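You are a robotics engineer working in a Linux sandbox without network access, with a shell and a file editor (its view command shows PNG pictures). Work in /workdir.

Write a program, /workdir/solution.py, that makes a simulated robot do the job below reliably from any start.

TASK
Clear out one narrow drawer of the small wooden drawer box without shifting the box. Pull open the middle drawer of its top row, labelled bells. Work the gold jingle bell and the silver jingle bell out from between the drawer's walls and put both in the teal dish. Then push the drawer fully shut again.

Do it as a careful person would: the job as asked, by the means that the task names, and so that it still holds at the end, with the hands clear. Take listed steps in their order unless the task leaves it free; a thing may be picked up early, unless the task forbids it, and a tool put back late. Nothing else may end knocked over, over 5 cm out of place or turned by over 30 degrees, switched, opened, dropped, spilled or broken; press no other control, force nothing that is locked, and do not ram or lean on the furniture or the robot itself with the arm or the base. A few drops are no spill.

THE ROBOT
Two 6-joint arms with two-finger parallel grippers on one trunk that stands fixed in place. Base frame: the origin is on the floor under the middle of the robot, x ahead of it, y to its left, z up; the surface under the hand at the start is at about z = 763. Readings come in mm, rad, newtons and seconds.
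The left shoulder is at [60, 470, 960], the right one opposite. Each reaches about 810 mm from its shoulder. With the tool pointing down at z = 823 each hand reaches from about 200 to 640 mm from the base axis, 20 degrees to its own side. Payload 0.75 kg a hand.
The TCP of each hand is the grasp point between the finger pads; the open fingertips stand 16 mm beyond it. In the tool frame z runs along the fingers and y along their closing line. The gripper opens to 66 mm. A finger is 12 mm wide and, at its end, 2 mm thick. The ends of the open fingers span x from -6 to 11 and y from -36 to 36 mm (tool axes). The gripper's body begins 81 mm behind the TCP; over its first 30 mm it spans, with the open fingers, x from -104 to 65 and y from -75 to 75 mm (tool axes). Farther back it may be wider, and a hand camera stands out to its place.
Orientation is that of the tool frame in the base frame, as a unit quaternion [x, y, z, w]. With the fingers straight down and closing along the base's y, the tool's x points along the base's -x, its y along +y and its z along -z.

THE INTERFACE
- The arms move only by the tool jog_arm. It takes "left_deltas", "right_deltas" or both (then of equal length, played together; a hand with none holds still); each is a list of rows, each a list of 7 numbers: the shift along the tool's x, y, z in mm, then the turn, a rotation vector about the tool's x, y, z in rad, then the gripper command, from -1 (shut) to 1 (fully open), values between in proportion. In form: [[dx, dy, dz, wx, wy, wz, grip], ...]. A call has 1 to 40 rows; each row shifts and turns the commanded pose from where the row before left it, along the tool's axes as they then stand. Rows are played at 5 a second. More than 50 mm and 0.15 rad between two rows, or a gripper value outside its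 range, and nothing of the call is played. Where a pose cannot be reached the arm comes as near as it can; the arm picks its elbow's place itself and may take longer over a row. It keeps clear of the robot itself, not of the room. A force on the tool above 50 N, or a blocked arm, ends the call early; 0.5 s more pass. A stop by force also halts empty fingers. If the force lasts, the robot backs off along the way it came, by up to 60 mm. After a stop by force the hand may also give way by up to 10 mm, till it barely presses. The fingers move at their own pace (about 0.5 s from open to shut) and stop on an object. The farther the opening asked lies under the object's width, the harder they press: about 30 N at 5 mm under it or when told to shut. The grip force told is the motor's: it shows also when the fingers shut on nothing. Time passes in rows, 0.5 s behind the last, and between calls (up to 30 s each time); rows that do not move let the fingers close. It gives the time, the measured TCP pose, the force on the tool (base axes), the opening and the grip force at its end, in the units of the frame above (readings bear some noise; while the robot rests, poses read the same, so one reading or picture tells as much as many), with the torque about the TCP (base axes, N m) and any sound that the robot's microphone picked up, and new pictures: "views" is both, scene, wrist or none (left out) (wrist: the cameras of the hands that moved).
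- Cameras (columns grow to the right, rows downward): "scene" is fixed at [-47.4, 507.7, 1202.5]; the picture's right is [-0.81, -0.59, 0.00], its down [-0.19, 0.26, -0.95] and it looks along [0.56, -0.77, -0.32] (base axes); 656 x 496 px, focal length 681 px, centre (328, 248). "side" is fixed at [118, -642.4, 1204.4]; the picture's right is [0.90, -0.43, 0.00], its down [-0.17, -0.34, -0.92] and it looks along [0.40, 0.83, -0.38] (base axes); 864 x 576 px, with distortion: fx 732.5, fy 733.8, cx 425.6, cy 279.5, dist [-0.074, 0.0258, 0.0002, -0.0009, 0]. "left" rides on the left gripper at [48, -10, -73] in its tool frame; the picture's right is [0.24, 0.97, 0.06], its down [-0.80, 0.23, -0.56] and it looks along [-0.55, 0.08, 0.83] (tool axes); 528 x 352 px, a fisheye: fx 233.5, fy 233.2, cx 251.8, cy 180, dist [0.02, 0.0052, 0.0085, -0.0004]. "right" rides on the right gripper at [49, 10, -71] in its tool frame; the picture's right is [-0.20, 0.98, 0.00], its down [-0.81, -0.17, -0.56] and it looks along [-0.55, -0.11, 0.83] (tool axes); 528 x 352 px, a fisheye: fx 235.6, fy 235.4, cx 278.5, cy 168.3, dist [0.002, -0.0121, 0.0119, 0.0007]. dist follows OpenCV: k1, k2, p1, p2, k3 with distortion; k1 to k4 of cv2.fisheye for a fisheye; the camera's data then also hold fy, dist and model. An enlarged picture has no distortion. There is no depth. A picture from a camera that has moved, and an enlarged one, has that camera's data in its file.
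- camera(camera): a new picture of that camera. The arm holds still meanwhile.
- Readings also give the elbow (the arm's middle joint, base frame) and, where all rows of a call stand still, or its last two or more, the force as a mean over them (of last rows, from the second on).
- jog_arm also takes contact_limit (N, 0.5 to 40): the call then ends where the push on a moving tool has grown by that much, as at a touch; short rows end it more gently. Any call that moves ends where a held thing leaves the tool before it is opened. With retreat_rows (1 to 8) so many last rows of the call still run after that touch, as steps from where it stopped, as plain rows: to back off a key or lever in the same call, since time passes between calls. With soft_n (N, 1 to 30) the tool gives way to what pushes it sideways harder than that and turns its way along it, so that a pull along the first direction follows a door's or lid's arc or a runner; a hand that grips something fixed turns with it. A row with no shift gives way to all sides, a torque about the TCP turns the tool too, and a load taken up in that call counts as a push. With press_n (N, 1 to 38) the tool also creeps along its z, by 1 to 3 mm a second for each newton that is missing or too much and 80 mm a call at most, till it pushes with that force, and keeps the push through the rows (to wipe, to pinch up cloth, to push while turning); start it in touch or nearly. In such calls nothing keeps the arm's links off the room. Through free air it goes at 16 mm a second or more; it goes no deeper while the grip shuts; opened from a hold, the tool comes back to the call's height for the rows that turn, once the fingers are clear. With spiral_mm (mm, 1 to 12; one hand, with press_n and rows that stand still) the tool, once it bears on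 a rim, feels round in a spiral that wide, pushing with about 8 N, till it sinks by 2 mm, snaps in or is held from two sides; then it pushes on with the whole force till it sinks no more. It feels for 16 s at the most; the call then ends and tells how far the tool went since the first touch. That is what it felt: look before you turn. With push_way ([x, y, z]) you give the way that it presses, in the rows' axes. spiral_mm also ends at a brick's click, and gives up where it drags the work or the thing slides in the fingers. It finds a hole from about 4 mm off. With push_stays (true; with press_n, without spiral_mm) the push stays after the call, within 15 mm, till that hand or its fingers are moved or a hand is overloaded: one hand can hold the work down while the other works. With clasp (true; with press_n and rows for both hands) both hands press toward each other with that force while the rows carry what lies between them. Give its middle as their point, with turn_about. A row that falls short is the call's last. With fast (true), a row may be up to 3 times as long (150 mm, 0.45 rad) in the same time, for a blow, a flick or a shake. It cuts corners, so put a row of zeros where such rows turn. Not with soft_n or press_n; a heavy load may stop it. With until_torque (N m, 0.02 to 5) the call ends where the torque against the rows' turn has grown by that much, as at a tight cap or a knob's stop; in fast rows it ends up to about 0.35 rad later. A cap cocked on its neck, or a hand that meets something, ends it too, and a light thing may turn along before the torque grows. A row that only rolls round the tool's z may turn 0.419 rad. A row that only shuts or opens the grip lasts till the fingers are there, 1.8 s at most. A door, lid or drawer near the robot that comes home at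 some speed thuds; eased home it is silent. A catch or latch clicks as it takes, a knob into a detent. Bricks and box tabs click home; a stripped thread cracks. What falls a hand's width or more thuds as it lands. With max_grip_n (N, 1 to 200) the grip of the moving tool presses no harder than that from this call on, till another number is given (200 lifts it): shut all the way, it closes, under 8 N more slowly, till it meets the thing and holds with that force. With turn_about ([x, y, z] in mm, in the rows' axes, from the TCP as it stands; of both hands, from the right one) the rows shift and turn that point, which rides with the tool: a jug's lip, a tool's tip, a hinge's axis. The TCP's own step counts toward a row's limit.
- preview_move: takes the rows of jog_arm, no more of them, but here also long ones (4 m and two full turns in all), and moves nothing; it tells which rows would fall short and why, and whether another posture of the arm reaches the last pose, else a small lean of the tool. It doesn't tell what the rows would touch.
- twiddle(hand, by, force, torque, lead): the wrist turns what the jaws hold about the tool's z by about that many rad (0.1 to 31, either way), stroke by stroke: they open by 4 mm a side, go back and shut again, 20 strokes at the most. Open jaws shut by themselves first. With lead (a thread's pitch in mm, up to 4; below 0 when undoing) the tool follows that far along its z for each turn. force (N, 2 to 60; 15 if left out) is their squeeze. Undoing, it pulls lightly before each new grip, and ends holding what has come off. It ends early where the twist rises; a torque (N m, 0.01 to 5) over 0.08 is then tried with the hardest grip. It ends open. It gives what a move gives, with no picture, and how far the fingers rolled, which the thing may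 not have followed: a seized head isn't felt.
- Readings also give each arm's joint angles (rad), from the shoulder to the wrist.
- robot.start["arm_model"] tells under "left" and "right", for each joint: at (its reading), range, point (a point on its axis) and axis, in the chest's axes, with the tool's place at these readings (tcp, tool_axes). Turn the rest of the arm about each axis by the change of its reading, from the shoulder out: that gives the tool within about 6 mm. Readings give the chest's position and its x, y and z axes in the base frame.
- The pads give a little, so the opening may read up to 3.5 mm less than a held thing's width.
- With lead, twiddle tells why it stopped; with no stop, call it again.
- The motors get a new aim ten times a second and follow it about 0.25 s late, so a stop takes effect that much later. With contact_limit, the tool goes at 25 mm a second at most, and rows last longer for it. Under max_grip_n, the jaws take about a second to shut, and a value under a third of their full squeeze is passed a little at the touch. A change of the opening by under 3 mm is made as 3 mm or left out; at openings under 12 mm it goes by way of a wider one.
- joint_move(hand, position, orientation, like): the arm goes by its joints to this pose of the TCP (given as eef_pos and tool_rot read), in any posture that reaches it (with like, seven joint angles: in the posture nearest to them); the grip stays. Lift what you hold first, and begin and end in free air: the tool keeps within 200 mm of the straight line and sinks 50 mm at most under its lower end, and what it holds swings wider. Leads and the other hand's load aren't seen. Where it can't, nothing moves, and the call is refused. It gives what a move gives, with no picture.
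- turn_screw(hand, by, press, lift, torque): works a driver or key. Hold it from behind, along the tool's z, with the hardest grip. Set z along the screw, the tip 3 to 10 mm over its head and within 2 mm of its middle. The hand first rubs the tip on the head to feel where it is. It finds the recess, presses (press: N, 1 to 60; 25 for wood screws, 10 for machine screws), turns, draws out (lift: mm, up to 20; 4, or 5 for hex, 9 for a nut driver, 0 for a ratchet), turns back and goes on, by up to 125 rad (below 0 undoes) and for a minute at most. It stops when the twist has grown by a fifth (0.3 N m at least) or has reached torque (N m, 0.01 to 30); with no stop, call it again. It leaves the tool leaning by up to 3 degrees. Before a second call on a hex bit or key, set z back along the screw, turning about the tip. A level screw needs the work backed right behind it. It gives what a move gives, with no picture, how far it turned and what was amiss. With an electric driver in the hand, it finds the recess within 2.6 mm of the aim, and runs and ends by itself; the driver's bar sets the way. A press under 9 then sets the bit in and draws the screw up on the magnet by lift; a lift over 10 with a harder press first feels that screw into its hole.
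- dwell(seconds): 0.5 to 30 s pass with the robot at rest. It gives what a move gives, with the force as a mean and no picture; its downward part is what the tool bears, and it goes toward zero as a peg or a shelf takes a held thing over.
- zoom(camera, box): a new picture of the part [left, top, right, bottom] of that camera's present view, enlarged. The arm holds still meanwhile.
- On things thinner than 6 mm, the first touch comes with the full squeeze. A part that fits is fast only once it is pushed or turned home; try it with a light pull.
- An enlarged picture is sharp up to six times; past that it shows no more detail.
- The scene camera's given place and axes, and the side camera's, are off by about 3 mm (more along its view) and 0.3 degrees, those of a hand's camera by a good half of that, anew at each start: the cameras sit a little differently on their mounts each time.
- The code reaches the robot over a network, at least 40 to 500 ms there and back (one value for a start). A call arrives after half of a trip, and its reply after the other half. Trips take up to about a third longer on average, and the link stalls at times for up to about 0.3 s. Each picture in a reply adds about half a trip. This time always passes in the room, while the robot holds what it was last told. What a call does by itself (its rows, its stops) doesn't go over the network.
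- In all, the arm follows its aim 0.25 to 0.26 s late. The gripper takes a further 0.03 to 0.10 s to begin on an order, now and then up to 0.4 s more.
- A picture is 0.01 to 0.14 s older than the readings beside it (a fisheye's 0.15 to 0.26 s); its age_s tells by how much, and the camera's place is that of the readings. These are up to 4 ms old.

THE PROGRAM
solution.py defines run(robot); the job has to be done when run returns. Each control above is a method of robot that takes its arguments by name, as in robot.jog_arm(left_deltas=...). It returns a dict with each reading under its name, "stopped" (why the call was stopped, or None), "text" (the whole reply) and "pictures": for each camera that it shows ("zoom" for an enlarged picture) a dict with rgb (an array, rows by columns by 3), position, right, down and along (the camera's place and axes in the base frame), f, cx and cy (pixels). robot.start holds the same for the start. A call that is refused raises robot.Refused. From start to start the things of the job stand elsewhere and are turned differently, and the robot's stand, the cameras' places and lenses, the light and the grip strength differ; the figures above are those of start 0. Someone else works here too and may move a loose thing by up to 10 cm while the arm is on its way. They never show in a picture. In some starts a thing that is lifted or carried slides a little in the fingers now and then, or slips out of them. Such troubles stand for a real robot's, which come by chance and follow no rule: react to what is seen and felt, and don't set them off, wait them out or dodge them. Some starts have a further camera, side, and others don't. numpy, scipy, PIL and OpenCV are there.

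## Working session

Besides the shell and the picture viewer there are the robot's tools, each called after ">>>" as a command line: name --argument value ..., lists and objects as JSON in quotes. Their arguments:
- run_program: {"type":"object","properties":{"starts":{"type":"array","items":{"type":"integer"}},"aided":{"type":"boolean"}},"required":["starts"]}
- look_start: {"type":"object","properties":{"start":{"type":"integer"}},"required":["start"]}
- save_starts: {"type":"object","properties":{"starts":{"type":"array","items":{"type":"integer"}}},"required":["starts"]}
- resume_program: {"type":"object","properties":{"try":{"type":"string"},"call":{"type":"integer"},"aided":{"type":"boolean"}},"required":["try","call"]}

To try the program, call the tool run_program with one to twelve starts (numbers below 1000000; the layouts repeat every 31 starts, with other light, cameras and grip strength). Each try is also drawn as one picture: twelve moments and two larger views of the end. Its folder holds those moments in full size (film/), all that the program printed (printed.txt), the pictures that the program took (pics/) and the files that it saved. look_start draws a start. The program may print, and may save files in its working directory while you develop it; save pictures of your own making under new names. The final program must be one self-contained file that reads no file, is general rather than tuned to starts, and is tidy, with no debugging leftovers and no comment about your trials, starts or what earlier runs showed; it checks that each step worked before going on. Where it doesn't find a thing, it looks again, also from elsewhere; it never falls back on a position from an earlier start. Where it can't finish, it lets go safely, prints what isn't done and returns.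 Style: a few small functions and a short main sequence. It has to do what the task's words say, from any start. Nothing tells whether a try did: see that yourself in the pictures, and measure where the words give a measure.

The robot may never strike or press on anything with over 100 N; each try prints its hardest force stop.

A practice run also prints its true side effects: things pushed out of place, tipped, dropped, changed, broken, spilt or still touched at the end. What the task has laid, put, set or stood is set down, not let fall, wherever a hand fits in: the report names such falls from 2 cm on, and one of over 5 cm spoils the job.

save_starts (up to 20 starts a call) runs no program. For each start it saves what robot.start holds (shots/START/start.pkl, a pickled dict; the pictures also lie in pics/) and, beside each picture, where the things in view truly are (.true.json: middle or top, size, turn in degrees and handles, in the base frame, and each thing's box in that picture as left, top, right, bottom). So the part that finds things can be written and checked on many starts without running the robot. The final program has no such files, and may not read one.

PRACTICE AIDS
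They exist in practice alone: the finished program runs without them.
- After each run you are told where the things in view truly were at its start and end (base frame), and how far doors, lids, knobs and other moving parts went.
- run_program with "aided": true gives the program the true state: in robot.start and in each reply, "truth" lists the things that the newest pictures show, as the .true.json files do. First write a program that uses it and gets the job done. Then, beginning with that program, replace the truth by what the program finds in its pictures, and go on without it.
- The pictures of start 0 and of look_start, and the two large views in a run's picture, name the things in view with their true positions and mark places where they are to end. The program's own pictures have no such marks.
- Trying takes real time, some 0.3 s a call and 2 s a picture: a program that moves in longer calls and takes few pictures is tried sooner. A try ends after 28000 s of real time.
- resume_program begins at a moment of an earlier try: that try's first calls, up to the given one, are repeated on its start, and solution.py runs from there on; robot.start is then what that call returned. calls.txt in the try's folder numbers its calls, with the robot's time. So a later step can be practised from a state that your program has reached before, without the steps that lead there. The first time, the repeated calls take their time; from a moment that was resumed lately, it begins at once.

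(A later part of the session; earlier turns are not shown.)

```bash
cd /workdir && cat src/a_geom.py src/b_box.py src/c_things.py
```

```text
"""Open the drawer labelled bells, put both jingle bells into the teal dish, shut the drawer.

Each hand first looks at the six drawer labels from several sides and so learns where the box
stands and by how much its own joint readings and camera place are off. One hand then steadies the
box while the other works the knob. Each bell is taken by the hand that has most room for it.

Places are in mm in the box frame unless said otherwise: the origin is where the knob meets the
front of the shut drawer, x points into the box, y to the left and z up.
"""
import itertools
from collections import namedtuple
from contextlib import contextmanager

import cv2
import numpy as np
from numpy.linalg import inv, norm
from scipy.ndimage import map_coordinates, maximum_filter
from scipy.optimize import differential_evolution, least_squares
from scipy.signal import fftconvolve
from scipy.spatial.transform import Rotation

LABEL = np.array([50.3, 14.5])
PITCH = np.array([93.33, 61.0])
LABELS = np.array([[0, column * PITCH[0], 22 - row * PITCH[1]] for row in (0, 1) for column in (1, 0, -1)])
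BELLS_LABEL = 1
TABLE_Z, BOX_TOP, TRAVEL_Z = -85.0, 43.0, 64.0
KNOB_HEIGHT = 763 - TABLE_Z
KNOB = np.array([-15.0, 0, 0])
FULL_SLIDE = 95.0
DRAWER_HALF_WIDTH, DRAWER_DEPTH, FRONT_THICKNESS = 40.4, 128.0, 4.0
FLOOR_Z, WALL_TOP, FRONT_TOP = -14.0, 30.0, 35.0
BELL_WAIST = 7.0
DISH_FLOOR, DISH_HEIGHT = 4.5, 26.0

STEADYING_PUSH, HARDEST_PUSH, TIPPING_MOMENT = 7.0, 15.0, 380.0
LEAST_MERIT, PASSING_MERIT, PASSING_DEPTH = -18.0, -5.0, 50.0
FULL_GAP = 66.0
FINGERTIP = np.array([3.2, 0, 16])
ARM_LENGTH, HAND_LENGTH = 605.8, 200.0
HAND_GIVE = 3.0  # mm for each newton
JOINT_STIFFNESS = np.array([70e3, 155e3, 160e3, 20e3, 40e3, 20e3])
# How far (rad) each joint's command has to lead against friction and weight when it goes down or up,
# with the wrist 500 mm out from the shoulder, and what each further mm adds.
JOINT_LEAD = np.array([[-2.5, -43, -15, -2, -4, -3.5], [2, -2, -0.5, 2, 4, 1]]) / 1e3
LEAD_PER_MM = np.array([[0, -92, 18, 0, 0, 0], [0, -27, -4, 0, 0, 0]]) / 1e6


class Unfinished(Exception):
    """A step of the job could not be done."""


# ---------------------------------------------------------------- geometry

def unit(v):
    return v / norm(v, axis=-1, keepdims=True)


def grid(*axes):
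    return np.stack(np.meshgrid(*axes, indexing="ij"), axis=-1).reshape(-1, len(axes))


def pose(rotation, position):
    matrix = np.eye(4)
    matrix[:3, :3], matrix[:3, 3] = rotation, position
    return matrix


def apply(frame, points):
    return np.asarray(points, float) @ frame[:3, :3].T + frame[:3, 3]


def shifted(frame, by):
    return pose(frame[:3, :3], frame[:3, 3] + by)


def backed(tool, mm):
    return shifted(tool, -mm * tool[:3, 2])


def holding(axes, point, place):
    """The tool pose with these axes that has a point of the tool at a place."""
    return pose(axes, place - axes @ point)


def nudge(step):
    """The pose that a shift and a rotation vector stand for."""
    return pose(Rotation.from_rotvec(step[3:6]).as_matrix(), step[:3])


def between(first, second):
    """The shift and rotation vector that lead from one pose to another, in the first one's axes."""
    change = inv(first) @ second
    return np.r_[change[:3, 3], Rotation.from_matrix(change[:3, :3]).as_rotvec()]


def stages(first, second, count):
    change = between(first, second)
    return [first @ nudge(change * (i + 1) / count) for i in range(count)]


def turn(axes, *degrees):
    return Rotation.from_euler(axes, np.transpose(degrees), degrees=True).as_matrix()


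def attitude(pitch=0, lean=0, roll=0, heading=0):
    """Tool axes: fingers down, then swung toward the heading by pitch, to its left by lean, and rolled."""
    return turn("XYZ", 0, 0, heading) @ turn("XYZ", lean, 180 - pitch, roll)


class View:
    """A picture with its lens model. Points are in the camera's frame."""

    def __init__(self, picture):
        self.rgb = picture["rgb"].astype(np.float32)
        self.focal = np.array([picture["f"], picture.get("fy", picture["f"])])
        self.centre = np.array([picture["cx"], picture["cy"]]) - 0.5
        axes = np.array([picture["right"], picture["down"], picture["along"]]).T
        self.told = pose(Rotation.from_matrix(axes).as_matrix(), picture["position"])
        k = picture.get("dist")
        if picture.get("model") == "fisheye":
            self.angles = a = np.linspace(0, 1.6, 1500)
            radii = a * (1 + k[0] * a**2 + k[1] * a**4 + k[2] * a**6 + k[3] * a**8)
        else:
            self.angles = np.linspace(0, 1.5, 1500)
            r = np.tan(self.angles)
            radii = r if k is None else r * (1 + k[0] * r**2 + k[1] * r**4 + k[4] * r**6)
        self.radii = np.maximum.accumulate(radii)

    def pixels(self, points):
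        off_axis = np.hypot(points[..., 0], points[..., 1]) + 1e-9
        radius = np.interp(np.arctan2(off_axis, points[..., 2]), self.angles, self.radii)
        return points[..., :2] * (radius / off_axis)[..., None] * self.focal + self.centre

    def rays(self, pixels):
        flat = (np.asarray(pixels, float) - self.centre) / self.focal
        radius = norm(flat, axis=-1, keepdims=True) + 1e-9
        angle = np.interp(radius, self.radii, self.angles)
        return np.concatenate([flat * np.sin(angle) / radius, np.cos(angle)], axis=-1)

    def sample(self, points):
        """The colours at a two-dimensional array of points; black outside the picture."""
        return cv2.remap(self.rgb, self.pixels(points).astype(np.float32), None, cv2.INTER_LINEAR)


# ---------------------------------------------------------------- seeing the box

def pale_patches(view):
    """Outlines, as rays, of convex patches that are less yellow than the wood round them."""
    rgb = cv2.GaussianBlur(view.rgb, (0, 0), 0.8)
    paleness = np.log((rgb[..., 2] + 8) / (rgb[..., 0] + 8))
    lit = cv2.morphologyEx(rgb[..., 2], cv2.MORPH_CLOSE, np.ones((3, 3))) > 40
    patches = []
    for level in np.arange(-0.7, 0.15, 0.05):
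        mask = ((paleness > level) & lit).astype(np.uint8)
        for contour in cv2.findContours(mask, cv2.RETR_LIST, cv2.CHAIN_APPROX_SIMPLE)[0]:
            area = -cv2.contourArea(contour, oriented=True)
            if 25 < area < 30000 and area > 0.75 * cv2.contourArea(hull := cv2.convexHull(contour)[:, 0]):
                patches.append(view.rays(hull + 0.5 * unit(hull - hull.mean(0))))
    return patches


def label_sightings(patches, facing):
    """Middles of the patches that have a label's shape if the box has these axes; ranged by width."""
    middles = []
    for rays in (patch @ facing for patch in patches):
        if rays[:, 0].min() > 0.15:
            m = cv2.moments((1000 * rays[:, 1:] / rays[:, :1]).astype(np.float32))
            width, height = np.sqrt(12 * np.array([m["mu20"], m["mu02"]]) / m["m00"])
            if 2.2 < width / height < 5 and m["mu11"] ** 2 < 0.36 * m["mu20"] * m["mu02"]:
                middles.append(np.array([1000, m["m10"] / m["m00"], m["m01"] / m["m00"]]) * LABEL[0] / width)
    return np.reshape(middles, (-1, 3))


def find_labels(view, facings):
    """The box's rough pose in the camera's frame, and which labels show; facings are axes to try."""
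    patches, best = pale_patches(view), (1.5, None, np.zeros(6, bool), None)
    for facing in facings:
        seen = label_sightings(patches, facing)
        for middle, label in itertools.product(seen, LABELS):
            scale = middle[0] / seen[:, :1]
            misfit = norm((LABELS - label + middle)[:, None] - seen * scale, axis=2) + 60 * abs(np.log(scale.T))
            support = np.clip(1 - (misfit.min(1) / 30) ** 2, 0, 1)
            if support.sum() > best[0]:
                best = (support.sum(), pose(facing, facing @ (middle - label)), support > 0,
                        unit(seen[misfit.argmin(1)]) @ facing.T)
    _, box, shown, rays = best
    if box is None:
        return None, shown

    def errors(step):
        off = unit(apply(box @ nudge(step), LABELS[shown])) - rays[shown]
        return np.r_[off.ravel() / 0.004, step / [100, 100, 100, 0.06, 0.06, 0.2]]

    return box @ nudge(least_squares(errors, np.zeros(6), loss="soft_l1").x), shown


def label_edges(middles):
    """Points on the outlines of labels, with the outline's direction and the outward one."""
    marks = [([0, y, side], [0, 1, 0], [0, 0, side]) for y in np.linspace(-0.88, 0.88, 10) for side in (1, -1)]
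    marks += [([0, side, z], [0, 0, 1], [0, side, 0]) for z in np.linspace(-0.6, 0.6, 4) for side in (1, -1)]
    spots, along, outward = np.tile(np.array(marks, float), (len(middles), 1, 1)).transpose(1, 0, 2)
    return np.repeat(middles, len(marks), axis=0) + spots * np.r_[0, LABEL / 2], along, outward


def trace_edges(view, frame, edges, reach, channel=2):
    """Where the picture darkens outward within reach pixels of each edge: pixel, normal, found."""
    points, along, outward = edges
    at = view.pixels(apply(frame, points))
    tangent = unit(view.pixels(apply(frame, points + along)) - at + 1e-9)
    normal = np.c_[-tangent[:, 1], tangent[:, 0]]
    normal *= np.sign(np.sum(normal * (view.pixels(apply(frame, points + outward)) - at), axis=1))[:, None]
    steps = np.arange(-reach - 1, reach + 1.01, 0.25)
    lines = at[:, None] + steps[:, None] * normal[:, None]
    profile = np.mean([map_coordinates(view.rgb[..., channel], (lines + side * tangent[:, None]).T[::-1],
                                       order=1, cval=np.nan).T for side in (-1, 0, 1)], axis=0)
    drop = np.nan_to_num(profile[:, :-8] - profile[:, 8:])
    index, top = drop.argmax(1), drop.max(1)
    found = (top > 8) & (top > 0.15 * profile[np.arange(len(at)), index]) & (index % (drop.shape[1] - 1) > 0)
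    near = abs(np.arange(drop.shape[1]) - index[:, None]) <= 6
    weight = np.clip(drop - 0.7 * top[:, None], 0, None) * near + 1e-9
    return at + (weight @ steps[4:-4] / weight.sum(1))[:, None] * normal, normal, found


def fit_labels(view, box):
    """Fit the box's pose to the labels of the other drawers: edge points that agree, pose, covariance."""
    edges = label_edges(np.delete(LABELS, BELLS_LABEL, axis=0))
    for reach in (4, 2.5, 2):
        pixels, normal, found = trace_edges(view, box, edges, reach)

        def errors(step):
            off = np.sum((view.pixels(apply(nudge(step) @ box, edges[0])) - pixels) * normal, axis=1)
            return np.r_[off[found] / 0.3, step / [30, 30, 30, 0.1, 0.1, 0.1]]

        fit = least_squares(errors, np.zeros(6), loss="soft_l1", x_scale=[1, 1, 1, 0.005, 0.005, 0.005])
        box = nudge(fit.x) @ box
    return np.sum(abs(fit.fun[:-6]) < 1.7), box, 4 * inv(fit.jac.T @ fit.jac)


def label_slide(view, box):
    """How far the drawer is out, going by its label; None if the label does not show."""
    slides = np.arange(-4, 100, 0.1)
    points, _, outward = label_edges(LABELS[[BELLS_LABEL]])
    inner, outer = (view.sample(apply(box, points + side * outward - slides[:, None, None] * [1, 0, 0]))[..., 2]
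                    for side in (-1.2, 1.2))
    contrast = np.mean((inner - outer) / (np.median(inner, axis=1).max() + 1), axis=1)
    weight = np.clip(contrast - 0.8 * contrast.max(), 0, None) * (abs(slides - slides[contrast.argmax()]) < 3)
    print('  label contrast %.2f' % contrast.max(), 'slide %.1f' % (weight @ slides / weight.sum()))  #DEV
    return weight @ slides / weight.sum() if contrast.max() > 0.12 else None


def fingertip_shift(view, mount):
    """How many pixels the shut fingertips show from where this camera mount puts them, or None."""
    along = np.repeat([[0.2, 0.443, -1], [0.2, -0.443, -1]], 10, axis=0)
    points = np.repeat([[8.4, 0.5, 16], [8.4, -0.5, 16]], 10, axis=0) + along * np.tile(np.r_[3:33:10j], 2)[:, None]
    pixels, normal, found = trace_edges(view, inv(mount), (points, along, np.array([-1, 0, 0])), 16, channel=0)
    off = np.sum((pixels - view.pixels(apply(inv(mount), points))) * normal, axis=1)
    shift = least_squares(lambda s: (normal @ s - off) * found, np.zeros(2), loss="soft_l1", f_scale=0.3).x
    agree = found & (abs(normal @ shift - off) < 1.5)
    return shift if agree.reshape(2, -1).sum(1).min() >= 7 else None


# ---------------------------------------------------------------- seeing the bells and the dish

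def top_view(view, camera, middle, span, grain):
    """The picture laid on the level plane through middle: the plane's points and their colours."""
    steps = np.arange(-span, span, grain)
    points = middle + grid(steps, steps, [0]).reshape(len(steps), len(steps), 3)
    return points, view.sample(apply(inv(camera), points))


def edge_field(colours):
    """Edges as complex numbers, at twice the gradient's angle and of size near 1 where they are clear."""
    logs = np.log(cv2.GaussianBlur(colours, (0, 0), 1.2) + 20)
    layers = logs.mean(2), logs[..., 0] - logs[..., 2]
    edges = sum((np.gradient(layer, axis=0) + 1j * np.gradient(layer, axis=1)) ** 2 for layer in layers)
    return edges / (abs(edges) + 6 * np.median(abs(edges[colours.any(2)])) + 1e-9)


def ring_fit(edges, radius, grain, blur):
    """For each point, the share of the circle round it that edges run along."""
    steps = grain * np.arange(-int(1.3 * radius / grain) - 4, int(1.3 * radius / grain) + 5)
    offsets = steps[:, None] + 1j * steps
    ring = np.exp(-((abs(offsets) - radius) / blur) ** 2 - 2j * np.angle(offsets))
    return fftconvolve(edges, ring / abs(ring).sum(), "same").real


def bell_sightings(view, camera, middle, span, grain=0.25):
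    """What has a bell's waist, shoulder and stub near middle, as rows x, y, z, radius, likeness."""
    radii, fits = np.arange(7, 10.6, 0.25), 0
    for height, share, weight in ((10.4, 0.19, 0.2), (5.3, 0.7, 0.5), (0, 1, 1)):
        points, colours = top_view(view, camera, middle + [0, 0, height], span, grain)
        edges = edge_field(colours)
        fits += weight * np.array([ring_fit(edges, share * radius, grain, 0.45) for radius in radii])
    likeness = fits.max(0)
    peaks = (likeness == maximum_filter(likeness, int(18 / grain))) & (likeness > 0.25)
    return np.c_[points[peaks], radii[fits.argmax(0)[peaks]], likeness[peaks]]


def dish_sighting(view, camera, middle):
    """The teal disc of the dish's size near middle, as x, y, z, radius; None if none shows."""
    points, colours = top_view(view, camera, np.r_[middle[:2], TABLE_Z + DISH_HEIGHT], 250, 1.0)
    red, green, blue = np.log(cv2.GaussianBlur(colours, (0, 0), 1.0) + 8).transpose(2, 0, 1)
    teal = np.clip((np.minimum(green - red, blue - red + 0.2) - 0.08) / 0.15, 0, 1)
    soft = cv2.GaussianBlur(teal, (0, 0), 1.5)
    edges = (np.gradient(soft, axis=0) + 1j * np.gradient(soft, axis=1)) ** 2
    radii = np.arange(40.0, 57)
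    fits = np.array([ring_fit(edges / (abs(edges) + 0.003), radius, 1.0, 2.0) for radius in radii])
    fits *= cv2.blur(teal, (60, 60)) > 0.3
    size, row, column = np.unravel_index(fits.argmax(), fits.shape)
    print('  dish %.2f' % fits.max(), points[row, column], radii[size], 'colour %.2f %.2f' % ((green - red)[row, column], (blue - red)[row, column]))  #DEV
    return np.r_[points[row, column], radii[size]] if fits.max() > 0.3 else None
```

```bash
cd /workdir && cat src/d_arm.py src/e_plan.py
```

```text
# ---------------------------------------------------------------- the arm

class Chain:
    """The arm's kinematics in the base frame."""

    def __init__(self, start, side):
        model, chest = start["arm_model"][side], pose(np.array(start["chest axes"]).T, start["chest position"])
        self.moving = np.ptp(model["range"], axis=1) > 0
        self.limits = (np.array(model["range"])[self.moving] + [0.08, -0.08]).T
        self.home = np.array(model["at"])[self.moving]
        self.points = apply(chest, model["point"])[self.moving]
        self.axes = unit(np.array(model["axis"])[self.moving] @ chest[:3, :3].T)
        self.tool = chest @ pose(Rotation.from_matrix(np.array(model["tool_axes"]).T).as_matrix(), model["tcp"])
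        self.shoulder = self.points[1]

    def links(self, joints):
        turns = Rotation.from_rotvec(self.axes * (joints - self.home)[:, None]).as_matrix()
        return list(itertools.accumulate((pose(r, p - r @ p) for r, p in zip(turns, self.points)), np.matmul))

    def forward(self, joints):
        return self.links(joints)[-1] @ self.tool

    def effect(self, joints):
        """The tool's pose, and how each joint shifts and turns it (turns scaled by the hand's length)."""
        links = self.links(joints)
        tool = links[-1] @ self.tool
        axes = np.array([link[:3, :3] @ axis for link, axis in zip(links, self.axes)])
        levers = tool[:3, 3] - [apply(link, point) for link, point in zip(links, self.points)]
        return tool, np.hstack([np.cross(axes, levers), HAND_LENGTH * axes])

    def solve(self, goal, joints):
        """Joint angles for a tool pose, found from the given ones, and the remaining miss."""
        for _ in range(60):
            tool, effect = self.effect(joints)
            twist = Rotation.from_matrix(goal[:3, :3] @ tool[:3, :3].T).as_rotvec()
            miss = np.r_[goal[:3, 3] - tool[:3, 3], HAND_LENGTH * twist]
            if norm(miss) < 0.02:
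                break
            step = np.linalg.solve(effect @ effect.T + 25 * np.eye(6), effect @ miss)
            joints = np.clip(joints + step * min(1, 0.3 / abs(step).max()), *self.limits)
        return joints, norm(miss)

    def stretch(self, tool):
        """The way from the shoulder to the wrist."""
        return apply(tool, [0, 0, -HAND_LENGTH]) - self.shoulder

    def posture(self, goal):
        """Joint angles for a tool pose with the wrist bent downward, or None if it is out of reach."""
        if norm(self.stretch(goal)) < ARM_LENGTH - 2:
            for roll in (0, 2, -2):
                joints, miss = self.solve(goal, np.r_[self.home[:5], roll])
                if miss < 0.1 and joints[4] > 0.25 and abs(joints[3]) < 2:
                    return joints
        return None


class Calibration:
    """A Kalman estimate of the box's place (4 numbers), the joints' zeros (6) and the camera's mount (6)."""

    def __init__(self, chain, told_mount, box):
        self.chain, self.told_mount = chain, told_mount
        self.state = np.r_[box[:3, 3], np.arctan2(box[1, 0], box[0, 0]), np.zeros(12)]
        self.cov = np.diag(np.r_[40, 40, 40, 0.2, 0.025, 0.01, 0.015, [0.05] * 3, 2.5, 2.5, 5, [0.003] * 3] ** 2)

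    def parts(self, state=None):
        state = self.state if state is None else state
        return nudge(np.r_[state[:3], 0, 0, state[3]]), state[4:10], self.told_mount @ nudge(state[10:])

    def camera(self, joints, state=None):
        box, zeros, mount = self.parts(state)
        return inv(box) @ self.chain.forward(joints + zeros) @ mount

    def loosen_box(self, mm):
        self.cov[:4, :4] += np.diag([mm, mm, 0, mm / 150]) ** 2

    def weigh(self, errors):
        """The state and covariance after a measurement, and how surprising it was."""
        spread = np.linalg.cholesky(self.cov)
        fit = least_squares(lambda z: np.r_[z, errors(self.state + spread @ z)], np.zeros(16), method="lm")
        return self.state + spread @ fit.x, spread @ inv(fit.jac.T @ fit.jac) @ spread.T, 2 * fit.cost

    def add_box(self, joints, seen, cov):
        """Take in the box's pose as the camera saw it, unless that contradicts what is known."""
        whiten = inv(np.linalg.cholesky(cov + np.diag([0.4] * 3 + [0.002] * 3) ** 2))
        state, cov, surprise = self.weigh(lambda s: whiten @ between(inv(seen), self.camera(joints, s)))
        if surprise < 40:
            self.state, self.cov = state, cov
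        self.surprise = surprise  #DEV
        return surprise < 40

    def add_fingertips(self, view):
        def tip(state):
            return view.pixels(apply(inv(self.parts(state)[2]), [12, 0, -2]))

        shift = fingertip_shift(view, self.parts()[2])
        if shift is not None:
            seen = tip(self.state) + shift
            self.state, self.cov, _ = self.weigh(lambda s: (tip(s) - seen) / [0.7, 2.0])


class Hand:
    """One arm with its gripper and camera."""

    def __init__(self, robot, side):
        self.robot, self.side, self.reply = robot, side, robot.start
        self.chain, self.outward = Chain(robot.start, side), 1 if side == "left" else -1
        self.view = View(robot.start["pictures"][side])
        self.fit = Calibration(self.chain, inv(self.told()) @ self.view.told, np.eye(4))
        self.lead, self.strain = JOINT_LEAD.copy(), np.zeros(6)
        self.aim, self.doubt, self.gap = self.resting_aim(), 0.0, FULL_GAP
        self.parked, self.other = False, None

    def reading(self, name):
        return np.array(self.reply[f"{self.side}_{name}"], float)

    def told(self):
        return pose(Rotation.from_quat(self.reading("tool_rot")).as_matrix(), self.reading("eef_pos"))

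    def joints(self):
        return self.chain.solve(self.told(), self.reading("joint angles")[self.chain.moving])[0]

    def resting_aim(self):
        """A guess at the commanded pose, from the arm's weight and the load that its shoulder shows."""
        joints, lead = self.joints(), 0.75 * self.leads(self.told()).mean(0)
        axis = self.chain.effect(joints)[1][1, 3:] / HAND_LENGTH
        lead[1] += np.cross(self.reading("ft_force"), self.chain.stretch(self.told())) @ axis / JOINT_STIFFNESS[1]
        return self.chain.forward(joints + lead)

    def leads(self, tool):
        return self.lead + LEAD_PER_MM * (norm(self.chain.stretch(tool)[:2]) - 500)

    def camera(self):
        return self.fit.camera(self.joints())

    def mount(self):
        return self.fit.parts()[2]

    def tool(self):
        return self.camera() @ inv(self.mount())

    def shoulder(self):
        return apply(inv(self.fit.parts()[0]), self.chain.shoulder)

    def reaches(self, goal):
        return self.chain.posture(self.fit.parts()[0] @ goal) is not None

    def play(self, aims):
        """Command these poses (base frame, as the motors read them) in turn. False if that was cut short."""
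        path = [self.aim]
        for aim in aims:
            change = between(path[-1], aim)
            path += stages(path[-1], aim, int(max(norm(change[:3]) / 48, norm(change[3:]) / 0.145)) + 1)
        for first in range(0, len(path) - 1, 40):
            legs = list(zip(path[first:], path[first + 1:first + 41]))
            rows = [[*between(*leg).tolist(), 2 * self.gap / FULL_GAP - 1] for leg in legs]
            self.reply = self.other.reply = self.robot.jog_arm(**{f"{self.side}_deltas": rows})
            self.aim = legs[-1][1]
            if self.reply["stopped"]:
                print('STOP', self.reply["stopped"][:90])  #DEV
                for hand in (self, self.other):
                    hand.aim, hand.doubt, hand.strain = hand.resting_aim(), 1.0, np.zeros(6)
                return False
            if "out of reach" in self.reply["text"]:
                print('STOP', [line for line in self.reply["text"].split('\n') if "out of reach" in line])  #DEV
                self.doubt = 1.0
                return False
        return True

    def move(self, goal, step=25.0, push=None):
        """Take the TCP straight to a pose, by step mm a row, leading each joint by its friction.

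        In touch with something, push is the force (N) that the tool is to end with.
        """
        box, zeros, _ = self.fit.parts()
        goal, first = box @ goal, self.joints() + zeros
        last, origin = self.chain.posture(goal), self.chain.forward(first)[:3, 3]
        if last is None:
            raise Unfinished(f"the {self.side} hand does not reach far enough")
        force = np.zeros(3) if push is None else box[:3, :3] @ push
        before, self.strain = self.strain, self.chain.effect(last)[1][:, :3] @ force / JOINT_STIFFNESS
        count = 1 + int(max(norm(goal[:3, 3] - origin) / step, abs(last - first).max() / 0.12,
                            abs(self.strain - before).max() / 0.012))
        joints, way, aims = first, np.zeros(6), []
        for share in np.arange(1, count + 1) / count:
            blend = first + share * (last - first)
            target = pose(self.chain.forward(blend)[:3, :3], origin + share * (goal[:3, 3] - origin))
            following = self.chain.solve(target, blend)[0]
            urge = (following - joints) * count + np.clip(self.strain - before, -0.01, 0.01)
            way = np.where(abs(urge) > 0.0015, np.sign(urge), way)
            leads = self.leads(target)
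            joints, lead = following, np.select([way < 0, way > 0], leads, leads.mean(0))
            aims.append(self.chain.forward(joints - zeros + lead + before + share * (self.strain - before)))
        arrived, self.parked = self.play(aims + aims[-1:]), False
        reached = self.joints() + zeros
        if arrived and push is None:
            self.learn(first, last, reached, way)
        print('  move', self.side[0], (inv(box) @ goal)[:3, 3], 'err', (self.tool() - inv(box) @ goal)[:3, 3], 'F', self.reading('ft_force'), 'gap', self.reading('finger_gap'), 't', self.reply['t'], '#', len(self.robot.log) - 1)  #DEV
        self.robot.note(goal=inv(box) @ goal, tool=self.tool(), way=way, q=last, lead=lead, reached=reached, first=first, step=step)  #DEV
        return arrived

    def press(self, force):
        """Stay in touch and change the force (N) that the tool applies."""
        return self.move(self.tool(), push=force)

    def learn(self, first, last, reached, way):
        """Mend the joints' leads by a move's miss and, in free air after a stop, the guess at the commanded pose."""
        moved = way * (reached - first) > 0.005
        self.lead += 0.15 * (1 - self.doubt) * np.clip(last - reached, -0.006, 0.006) * moved * [way < 0, way > 0]
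        if moved[1] and self.tool()[2, 3] > BOX_TOP + 10:
            self.aim = self.aim @ nudge(self.doubt * between(self.chain.forward(last), self.chain.forward(reached)))
            self.doubt /= 1 + self.doubt

    def settle(self, goal, step=25.0, within=(1.0, 1.0, 1.5)):
        """Move, then correct until the TCP is as near as asked along each axis."""
        aim = goal
        for gain in (0.3, 0.7, 0.7, 0.7, 0):
            if not self.move(aim, step):
                return False
            miss = (self.tool() - goal)[:3, 3]
            aim = shifted(aim, -gain * np.clip(miss, -2, 2))
            if np.all(abs(miss) < within) or not self.reaches(aim):
                break
        return True

    def grip(self, gap):
        self.gap = float(gap)
        self.play([self.aim] * 2)
        print('  grip', gap, self.reading('finger_gap'), self.reading('grasp_force'))  #DEV
        return self.reading("finger_gap")

    def picture(self):
        self.view = View(self.robot.camera(camera=self.side)["pictures"][self.side])
        self.robot.note(cam=self.camera(), tool=self.tool(), gap=self.reading('finger_gap'))  #DEV
        return self.view

    def close_up(self, points):
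        """An enlarged picture that takes in these points."""
        pixels = self.view.pixels(apply(inv(self.camera()), points))
        size = np.array(self.view.rgb.shape[1::-1])
        low = np.clip(pixels.min(0), 0, size - 40)
        high = np.clip(pixels.max(0), low + 40, size)
        reply = self.robot.zoom(camera=self.side, box=[int(v) for v in (*low, *high)])
        self.robot.note(cam=self.camera(), tool=self.tool(), gap=self.reading('finger_gap'))  #DEV
        return View(reply["pictures"]["zoom"])

    def sight_box(self):
        """Take a picture and refine the calibration by it. Gives the box's pose in the camera's frame, or None."""
        view, expected = self.picture(), inv(self.camera())
        guesses = [expected]
        found, shown = find_labels(view, [expected[:3, :3]])
        if shown.sum() >= 5:
            guesses.append(found)
        elif found is not None:
            slip = np.round(between(found, expected)[1:3] / PITCH) * PITCH
            guesses.append(found @ pose(np.eye(3), [0, *slip]))
        agreeing, box, cov = max((fit_labels(view, guess) for guess in guesses), key=lambda fit: fit[0])
        before = self.tool()  #DEV
        taken = agreeing >= 40 and self.fit.add_box(self.joints(), box, cov)
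        if agreeing >= 70 and not taken:
            self.fit.loosen_box(50)
            taken = self.fit.add_box(self.joints(), box, cov)
        if self.reading("finger_gap") < 0.5:
            self.fit.add_fingertips(view)
        print('  sight', agreeing, taken, 'chi %.0f' % getattr(self.fit, 'surprise', 0), 'jump', (self.tool() - before)[:3, 3], 'box', self.fit.state[:3], 'zeros', self.fit.state[4:10] * 1000, 'mount', self.fit.state[10:13])  #DEV
        self.robot.note(cam=self.camera(), tool=self.tool(), seen=box, agreeing=agreeing)  #DEV
        return box if taken else None

    def face(self, eye, target, roll=0):
        """Take the camera to eye, with the target showing beside the fingertips. False if out of reach."""
        way = unit(np.subtract(target, eye))
        lean, pitch = np.degrees([np.arcsin(way[1]), np.arctan2(way[0], -way[2])])
        axes = turn("YX", -pitch, lean) @ turn("YZY", 180, roll, 10)
        goal = pose(axes, eye - axes @ self.mount()[:3, 3])
        return self.reaches(goal) and self.take_turn().move(goal, 35)

    def own_side(self, x, y, z):
        """A place whose y counts toward this hand's side."""
        return np.array([x, y * self.outward, z], float)

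    def heading(self, place):
        """The direction from the shoulder to a place, in degrees."""
        x, y, _ = place - self.shoulder()
        return np.degrees(np.arctan2(y, x))

    def rise(self):
        """Back out along the fingers to the height at which the hand travels."""
        tool = self.tool()
        if tool[2, 3] < BOX_TOP:
            self.move(backed(tool, 25), 8)
            self.move(shifted(backed(tool, 25), [0, 0, TRAVEL_Z - tool[2, 3]]), 12)

    def park(self):
        rest = inv(self.fit.parts()[0]) @ pose(attitude(), self.own_side(280, 420, 1050))
        self.parked = self.parked or self.move(rest, 40)

    def take_turn(self):
        self.other.park()
        return self


# ---------------------------------------------------------------- finding room for the hand

Scene = namedtuple("Scene", "slide dish bells")
Plan = namedtuple("Plan", "merit hand tool hover point bell gap scene")


def hand_outline(gap):
    """Points on the fingers' edges, and with a margin round the gripper's body and cameras."""
    fingers = [[x, side * (gap / 2 + y), FINGERTIP[2] - back] for back in range(0, 72, 3) for side in (1, -1)
               for x in (-1.5 - 0.38 * back, 8.2 + 0.2 * back) for y in (0, min(0.6 + 0.44 * back, 27))]
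    body = grid([-35, 0, 35], np.r_[-85:85:9j], [-65, -110])
    cameras = grid([30, 68], [-30, 0, 30], [-53, -90]), grid([-110, -70, 35], [-40, 0, 40], [-95, -135, -175])
    return np.vstack([fingers, body, *cameras])


def clearance(points, scene):
    """How far points lie outside the box, the knobs, the open drawer, the dish's wall and the bells."""
    x, y, z = np.moveaxis(points, -1, 0)
    side, front, dish = DRAWER_HALF_WIDTH, -scene.slide, scene.dish
    blocks = [(-0.5, 136, -143, 143, FRONT_TOP + 1, BOX_TOP),
              (-0.5, 136, side, 143, -200, BOX_TOP),
              (-0.5, 136, -143, 143, -200, FLOOR_Z - 12),
              (front + DRAWER_DEPTH, 136, -143, 143, -200, BOX_TOP),
              (-21, 0, side, 102, -50, 10),
              (front - 21, front, -10, 10, -10, 10),
              (front - 10, front + FRONT_THICKNESS, -side, side + 4, -20, FRONT_TOP),
              (front, 0, side, side + 14, -20, WALL_TOP),
              (front, 0, -side, side, -45, FLOOR_Z - 12)]
    spaces = []
    for near, far, inner, outer, low, top in blocks:
        vertical = np.maximum(low - z, z - top - 1)
        spaces.append(np.max([near - x, x - far, inner - abs(y), abs(y) - outer, np.minimum(vertical, 5 * vertical)], 0))
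    beyond, above = np.hypot(x - dish[0], y - dish[1]) - dish[3], z - dish[2]
    spaces.append(np.max([above - 3, beyond - 3, 0.8 * (0.7 * above - beyond - 2)], axis=0))
    return np.min(spaces + [norm(points - bell[:3], axis=-1) - bell[3] for bell in scene.bells], axis=0)


def arm_discomfort(wrists, axes):
    """A penalty for wrist places (from the shoulder) and tool axes that are near or past the arm's limits."""
    stretch, elbow_axis = norm(wrists, axis=1), unit(np.cross([0, 0, 1], wrists))
    droop = np.arccos(np.minimum(stretch / ARM_LENGTH, 1))[:, None]
    forearm = np.cos(droop) * unit(wrists) + np.sin(droop) * np.cross(elbow_axis, unit(wrists))
    wrist_axis = np.cross(forearm, axes[..., 2])
    excess = [0.05 * (stretch - ARM_LENGTH + 20), stretch - ARM_LENGTH + 7,
              100 * (0.35 - np.sum(wrist_axis * elbow_axis, axis=1)),
              100 * (-0.4 - np.sum(forearm * axes[..., 2], axis=1)),
              300 * (-0.94 - np.sum(unit(wrist_axis) * axes[..., 1], axis=1))]
    return np.maximum(excess, 0).sum(0)


def plan_reach(hand, bell, scene, held=None, spread=0):
    """The best way to have the fingers round a bell (x, y, z, radius).

    That is to take it there or, if it is held by an earlier plan, to set it down about spread mm from there.
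    """
    gap, heading, shoulder = 2 * bell[3] + 5.5, hand.heading(bell[:3]), hand.shoulder()
    outline, upright = hand_outline(gap), [0, 0, -1]
    hold = FINGERTIP + [[-3.5, 0, -6.5], [3.5, 0, 2]]
    if held is not None:
        outline = np.vstack([outline, held.point + bell[3] * unit(grid([-1, 0, 1], [-1, 0, 1], [-0.5, 0.5]))])
        upright, hold = held.tool[2, :3], np.array([held.point] * 2)

    def poses(choices):
        axes, point, aside = attitude(*choices[:3], heading), choices[3:6].T, choices[6:].T
        place = bell[:3] + aside - np.einsum("nij,nj->ni", axes, point)
        way_out = np.array([0, 0, 1]) if spread else axes[..., 2] / axes[:, 2, 2:]
        return axes, point, aside, place, place + way_out * (TRAVEL_Z - bell[2])

    def cost(choices):
        axes, point, aside, place, hover = poses(choices)
        points = outline @ axes.transpose(0, 2, 1) + place[:, None]
        across, _, short = (point - FINGERTIP).T
        shallow = short + bell[3] * abs(axes[:, 2, 1])
        room = clearance(points, scene).min(1)
        return (np.logaddexp(0, (4 - room) / 1.5) * 1.5 + np.minimum(room, 0) ** 2 * 0.25
                + np.maximum(bell[2] - BELL_WAIST + 0.5 - points[..., 2].min(1), 0) * 2
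                + norm(axes[:, 2] - upright, axis=1) * 2
                + (0.15 * across**2 + 0.06 * (shallow + 6.5) ** 2 + 3 * np.maximum(shallow - 2, 0)) * (held is None)
                + abs(norm(aside[:, :2], axis=1) - spread) * 0.15 + aside[:, 2] * 0.4
                + sum(arm_discomfort(at - HAND_LENGTH * axes[..., 2] - shoulder, axes) for at in (place, hover)))

    slack = spread * np.array([[-1.2, 1.2], [-1.2, 1.2], [0, 0.4]])
    best = min((differential_evolution(cost, [(-35, 55), (-45, 45), (roll, roll + 90), *hold.T, *slack], popsize=14,
                                       maxiter=50, seed=0, polish=False, vectorized=True, updating="deferred")
                for roll in (-180, -90, 0, 90)), key=lambda result: result.fun)
    axes, point, _, place, hover = (part[0] for part in poses(best.x[:, None]))
    tool, hover = pose(axes, place), pose(axes, hover)
    merit = -best.fun if hand.reaches(tool) and hand.reaches(hover) else -99
    print('  plan', hand.side, bell, 'merit %.1f' % merit, best.x, 'room %.1f' % clearance(apply(tool, outline), scene).min())  #DEV
    return Plan(merit, hand, tool, hover, point, bell, gap, scene)
```

```bash
cd /workdir && cat src/f_drawer.py src/g_bells.py src/h_main.py
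```

```text
# ---------------------------------------------------------------- the box and its drawer

def find_box(left, right):
    """Look along the table until the box shows. Gives its rough pose in the base frame."""
    for x, y, hand in itertools.product((450, 560, 360), (40, 280, 520, 760), (left, right)):
        if hand.face(hand.own_side(220, y + 30, KNOB_HEIGHT + 170), hand.own_side(x, y, KNOB_HEIGHT)):
            view, camera = hand.picture(), hand.camera()
            box, shown = find_labels(view, [camera[:3, :3].T @ turn("XYZ", 0, 0, yaw) for yaw in (0, -20, 20)])
            if shown.sum() >= 5:
                agreeing, box, _ = fit_labels(view, box)
                print('  find', agreeing, (camera @ box)[:3, 3])  #DEV
                if agreeing >= 50:
                    return camera @ box
    raise Unfinished("the drawer box is nowhere to be seen")


def survey(hand, box):
    """Calibrate a hand on the box's labels, seen from several sides. False if too few sides showed."""
    hand.fit, hand.gap, sightings = Calibration(hand.chain, hand.fit.told_mount, box), 0.0, 0
    for *eye, roll in ((-220, 70, 150, 0), (-160, 150, 120, 0), (-210, 60, 70, 30), (-200, 0, 70, 0),
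                       (-180, -60, 130, -30), (-140, 20, 180, -50), (-170, 90, 130, -40), (-130, 50, 170, -100)):
        if hand.face(hand.own_side(*eye), [0, 0, -8], roll * hand.outward):
            sightings += hand.sight_box() is not None
    return sightings >= 3


def look_at_drawer(hand, expected):
    """Look where the box stands now. Gives how far the drawer is out, or None if that does not show."""
    for x, y, z in ((-130, 10, 150), (-170, 40, 170), (-150, 110, 140), (-230, 0, 130), (-200, 160, 130)):
        if hand.face(hand.own_side(x - expected, y, z), [-expected / 2, 0, 0]):
            box = hand.sight_box()
            if box is not None and (slide := label_slide(hand.view, box)) is not None:
                return slide
    return None


@contextmanager
def box_steadied(helpers):
    """Meanwhile a helping hand, if one reaches, presses on the box's top. Gives that hand and its pose, or None."""
    spots = (90, 60, 30), (90, 60, 40), (70, 80, 40), (45, 100, 40), (45, 100, 50)
    for hand, (x, y, tilt) in itertools.product(helpers, spots):
        spot = hand.own_side(x, y, BOX_TOP + 3)
        touch = holding(attitude(tilt, heading=hand.heading(spot)), FINGERTIP, spot)
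        if hand.reaches(shifted(touch, [10, 0, 30])):
            hand.gap = 0.0
            hand.take_turn().settle(backed(touch, 80), within=4)
            hand.move(shifted(touch, [0, 0, 12]), 12)
            hand.move(shifted(touch, [0, 0, 1]), 4)
            try:
                pressing = hand.press([0, 0, -STEADYING_PUSH]) and abs((hand.tool() - touch)[2, 3]) < 8
                yield (hand, hand.tool()) if pressing else None
            finally:
                hand.press([0, 0, 0])
                hand.move(shifted(hand.tool(), [0, 0, 20]), 5)
                hand.move(backed(touch, 80))
                hand.park()
            return
    yield None


class Drawer:
    """The bells drawer: how far it is out and what force it takes to run it. The first hand works the knob."""

    def __init__(self, hands):
        self.hands, self.slide, self.drag = hands, 0.0, 0.0

    def measure(self, expected):
        slides = (look_at_drawer(hand, expected) for hand in self.hands)
        self.slide = next((slide for slide in slides if slide is not None), None)
        if self.slide is None:
            raise Unfinished("the drawer's label does not show")

    def haul(self, goal, step, force, steadying):
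        """Move the knob with a force along x, while the steadying hand holds the box against that.

        With no hand on the box, bearing down on the knob gives the box its hold on the table.
        """
        down = min(3 * abs(force), TIPPING_MOMENT / -goal[0, 3], HARDEST_PUSH) if steadying is None else 0
        if steadying is not None and self.drag > 1.2:
            helper, touch = steadying
            if not helper.move(touch, push=[-0.85 * force, 0, -min(STEADYING_PUSH + 1.5 * abs(force), HARDEST_PUSH)]):
                return False
        return self.hands[0].move(goal, step, [force, 0, -down])

    def draw(self, to, steadying):
        """Feel the drag in short legs till the drawer follows the knob, ease it to a slide and let the force off."""
        hand, way, leg = self.hands[0], np.sign(self.slide - to), 7.0
        end = shifted(hand.tool(), [self.slide - to, 0, 0])
        for _ in range(16):
            left = way * (end - hand.tool())[0, 3]
            goal = end if left < 14 else shifted(end, [-way * max(left - leg, 10), 0, 0])
            if not self.haul(goal, 0.7 if goal is end else 1 + leg / 15, way * self.drag, steadying):
                return
            if goal is end:
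                break
            lag = way * (goal - hand.tool())[0, 3]
            crept = 0 if steadying is None else way * (steadying[0].tool() - steadying[1])[0, 3]
            print('  leg lag %.1f crept %.1f drag %.1f' % (lag, crept, self.drag)); rep(hand.robot)  #DEV
            if crept > 8:
                break
            self.drag = np.clip(self.drag + lag / HAND_GIVE, -1, HARDEST_PUSH)
            leg = 7.0 if lag > 2 else min(3 * leg, 45)
        rep(hand.robot)  #DEV
        for force in np.linspace(way * self.drag, 0, 2 + int(self.drag / 2.5))[1:]:
            self.haul(hand.tool(), 1, force, steadying)

    def work_knob(self, to, steadying):
        """Take the knob, run the drawer to a slide and let go."""
        hand, grasp = self.hands[0], holding(attitude(50), FINGERTIP - [0, 0, 8], KNOB - [self.slide, 0, 0])
        hand.gap = 36.0
        hand.move(shifted(grasp, [-45, 0, 15]))
        hand.move(shifted(grasp, [-15, 0, 3]), 8)
        hand.fit.loosen_box(1)
        hand.sight_box()
        if hand.settle(grasp, 4, (1.5, 0.5, 1.5)) and 6 < hand.grip(0) < 19:
            rep(hand.robot)  #DEV
            self.draw(to, steadying)
        hand.grip(36)
        hand.move(shifted(hand.tool(), [-25, 0, 10]), 8)
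        hand.move(shifted(hand.tool(), [0, 0, 90]))
        rep(hand.robot)  #DEV

    def run(self, to, within):
        """Pull or push till the drawer is seen to be within so many mm of a slide."""
        self.measure(FULL_SLIDE)
        for beyond in (1, 2, 3.5):
            if abs(self.slide - to) <= within:
                break
            rep(self.hands[0].robot)  #DEV
            with box_steadied(self.hands[1:]) as steadying:
                rep(self.hands[0].robot)  #DEV
                self.work_knob(to + np.sign(to - self.slide) * beyond, steadying)
            rep(self.hands[0].robot)  #DEV
            for hand in self.hands:
                hand.fit.loosen_box(1.5)
            for hand in self.hands[1:]:
                look_at_drawer(hand, to)
            self.measure(to)

    def open(self):
        self.run(FULL_SLIDE - 2, 5)
        if self.slide < 80:
            raise Unfinished("the drawer does not open")

    def shut(self):
        self.run(0, 1)
        if self.slide > 2:
            raise Unfinished("the drawer is not fully shut")


# ---------------------------------------------------------------- the bells

def views_onto(hands, target):
    """Take a camera to one place after another above the target, and give the hand that is there."""
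    for offsets in (((-43, -12), (-43, 22), (-58, 38)), ((-80, 55), (-95, 85))):
        for hand in sorted(hands, key=lambda hand: norm(hand.shoulder() - target)):
            hand.gap = 0.0 if holds_bell(hand) else FULL_GAP
            for offset in offsets:
                eye = np.r_[target[:2], 0] + hand.own_side(*offset, TRAVEL_Z + 95)
                if hand.face(eye, target, -90 * hand.outward):
                    hand.sight_box()
                    yield hand


def look_for_bells(hands, middle, span):
    """The bells that show from two sides within span (along x and y) of middle, likeliest first."""
    corners = middle + grid([-1, 1], [-1, 1], [0]) * np.r_[np.add(span, 10), 0]
    seen = [bell_sightings(hand.close_up(corners), hand.camera(), middle, max(span) + 12)
            for hand in itertools.islice(views_onto(hands, middle), 2)]
    if len(seen) < 2:
        return []
    bells = [(one + other) / 2 for one, other in itertools.product(*seen) if norm((one - other)[:2]) < 4]
    print('  bells near', middle, *[str(b.round(2).tolist()) for b in bells]); rep(hands[0].robot)  #DEV
    return [bell[:4] for bell in sorted(bells, key=lambda bell: -bell[4])
            if bell[4] > 0.55 and np.all(abs(bell[:2] - middle[:2]) < span)]


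def look_for_dish(hands, place):
    views = itertools.islice(views_onto(hands, np.r_[place[:2], TABLE_Z]), 2)
    sightings = (dish_sighting(hand.view, hand.camera(), place) for hand in views)
    return next((dish for dish in sightings if dish is not None), None)


def find_dish(hands, near):
    """Look for the dish, first near a place and then farther round, till it is seen from above."""
    places = sorted(grid([-150, 20], np.r_[-300:301:150]), key=lambda place: norm(place - near[:2]))
    for place in [near[:2], *places]:
        dish = look_for_dish(hands, place)
        if dish is not None and norm(dish[:2] - place) > 40:
            dish = look_for_dish(hands, dish)
        if dish is not None:
            return dish
    raise Unfinished("the teal dish is nowhere to be seen")


def search_table(hands, near, dish):
    """Look over the table for a bell that has slipped away."""
    places = grid([-170, -55, 60], np.r_[-345:346:115], [TABLE_Z + BELL_WAIST])
    for place in sorted(places, key=lambda place: norm((place - near)[:2])):
        if place[0] < 0 or abs(place[1]) > 150:
            for bell in look_for_bells(hands, place, (65, 65)):
                if norm((bell - dish)[:2]) > dish[3] - 8 and (bell[0] < 0 or abs(bell[1]) > 145):
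                    return [bell]
    raise Unfinished("a bell is nowhere to be seen")


def in_drawer(slide, depth):
    """Where a bell's waist is that stands so far behind the drawer's front."""
    return np.array([depth - slide, 0, FLOOR_Z + BELL_WAIST])


def in_dish(dish):
    return np.r_[dish[:2], TABLE_Z + DISH_FLOOR + BELL_WAIST]


def plan_delivery(grasp, scene):
    return plan_reach(grasp.hand, np.r_[in_dish(scene.dish), grasp.bell[3]], scene, grasp, spread=14)


def choose_grasp(hands, bells, scene):
    """The best of the hands' ways to take one of the bells; a hand that also reaches the dish is preferred."""
    def worth(grasp):
        passing_on = PASSING_MERIT if norm(grasp.bell[:3] - in_drawer(scene.slide, PASSING_DEPTH)) > 12 else -99
        return grasp.merit + max(plan_delivery(grasp, grasp.scene).merit, passing_on) / 2

    grasps = [plan_reach(hand, bell, scene._replace(bells=[other for other in scene.bells if other is not bell]))
              for hand, bell in itertools.product(hands, bells)]
    grasps = [grasp for grasp in grasps if grasp.merit > LEAST_MERIT]
    if not grasps:
        raise Unfinished("a bell lies where the fingers do not fit")
    return max(grasps, key=worth)


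def holds_bell(hand):
    return hand.gap == 0 and hand.reading("finger_gap") > 1.5


def short_of(plan, mm):
    return shifted(plan.tool, mm * unit((plan.hover - plan.tool)[:3, 3]))


def take_bell(grasp):
    """Go in along the fingers, close on the bell and lift it out. True if it is in the hand then."""
    hand = grasp.hand.take_turn()
    hand.gap = grasp.gap
    hand.move(grasp.hover)
    hand.sight_box()
    if (hand.settle(short_of(grasp, 28), 12, 3) and hand.settle(short_of(grasp, 12), 5, (1.5, 1.5, 3))
            and hand.settle(grasp.tool, 3, 1.5)):
        rep(hand.robot)  #DEV
        hand.grip(0)
        rep(hand.robot)  #DEV
    hand.move(short_of(grasp, 20), 4)
    hand.settle(grasp.hover, 10, 8)
    rep(hand.robot)  #DEV
    return holds_bell(hand)


def set_down(plan):
    hand = plan.hand
    if hand.move(short_of(plan, 14), 12):
        hand.move(plan.tool, 4)
    rep(hand.robot)  #DEV
    hand.grip(plan.gap)
    hand.move(short_of(plan, 20), 5)
    hand.move(plan.hover)
    rep(hand.robot)  #DEV


def carry_bell(grasp):
    """Carry the bell over the dish, looking on the way whether that still stands there. Gives how to set it down.

    If this hand does not reach the dish, the bell goes to the middle of the drawer, to be taken anew.
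    """
    hand, scene = grasp.hand, grasp.scene
    for _ in range(4):
        plan = plan_delivery(grasp, scene)
        if plan.merit < PASSING_MERIT:
            break
        for stop in (plan.hover, short_of(plan, 45)):
            hand.move(stop, 18)
            seen = dish_sighting(hand.picture(), hand.camera(), scene.dish)
            if seen is None or norm((seen - scene.dish)[:2]) > 7:
                hand.move(plan.hover, 18)
                break
        if seen is None:
            seen = find_dish([hand], scene.dish)
            hand.move(plan.hover, 18)
        shift = (seen - scene.dish) * [1, 1, 0, 0]
        if norm(shift) <= 7:
            return plan
        scene = Scene(scene.slide, seen, [bell + shift * (bell[2] < FLOOR_Z) for bell in scene.bells])
    plan = plan_reach(hand, np.r_[in_drawer(scene.slide, PASSING_DEPTH), grasp.bell[3]], scene, grasp)
    hand.move(plan.hover, 18)
    return plan


def move_bell(grasp):
    """Take a bell to the dish; if that fails on the way, put it back."""
    if take_bell(grasp):
        try:
            set_down(carry_bell(grasp))
        finally:
            if holds_bell(grasp.hand):
                grasp.hand.rise()
                grasp.hand.move(grasp.hover, 18)
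                set_down(grasp)


def clear_drawer(drawer):
    """Open the drawer and move bells until both are seen in the dish."""
    drawer.open()
    hands = drawer.hands
    dish = last_place = in_drawer(drawer.slide, 0)
    for _ in range(10):
        dish = find_dish(hands, dish)
        delivered = look_for_bells(hands, in_dish(dish), [dish[3] - 10] * 2)
        if len(delivered) >= 2:
            return
        drawer.open()
        slide = drawer.slide
        bells = look_for_bells(hands, in_drawer(slide, 66), (58, 36))[:2] or search_table(hands, last_place, dish)
        grasp = choose_grasp(hands, bells, Scene(slide, dish, bells + delivered))
        print('## grasp', grasp.hand.side, grasp.bell, 'merit %.1f' % grasp.merit)  #DEV
        move_bell(grasp)
        last_place = (grasp.bell + dish)[:3] / 2
    raise Unfinished("not both bells are in the dish")


# ---------------------------------------------------------------- the job

def ready_hands(left, right):
    """Find the box and calibrate on it. Gives the hands that can work there, the nearer one first."""
    box = find_box(left, right)
    hands = sorted((hand for hand in (left, right) if survey(hand, box)), key=lambda hand: norm(hand.shoulder()))
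    if not hands:
        raise Unfinished("the drawer box is out of reach")
    return hands


def withdraw(hand):
    """Let go of what the fingers may still hold and take the hand out of the way."""
    if not hand.parked:
        hand.grip(max(hand.gap, 26))
        hand.rise()
        hand.park()


@contextmanager
def reported(robot):
    try:
        yield
    except (Unfinished, robot.Refused) as trouble:
        print("Not done:", trouble)


def run(robot):
    left, right = Hand(robot, "left"), Hand(robot, "right")
    left.other, right.other = right, left
    with reported(robot):
        drawer = Drawer(ready_hands(left, right))
        for step in (clear_drawer, Drawer.shut):
            with reported(robot):
                step(drawer)
            for hand in drawer.hands:
                withdraw(hand)
```

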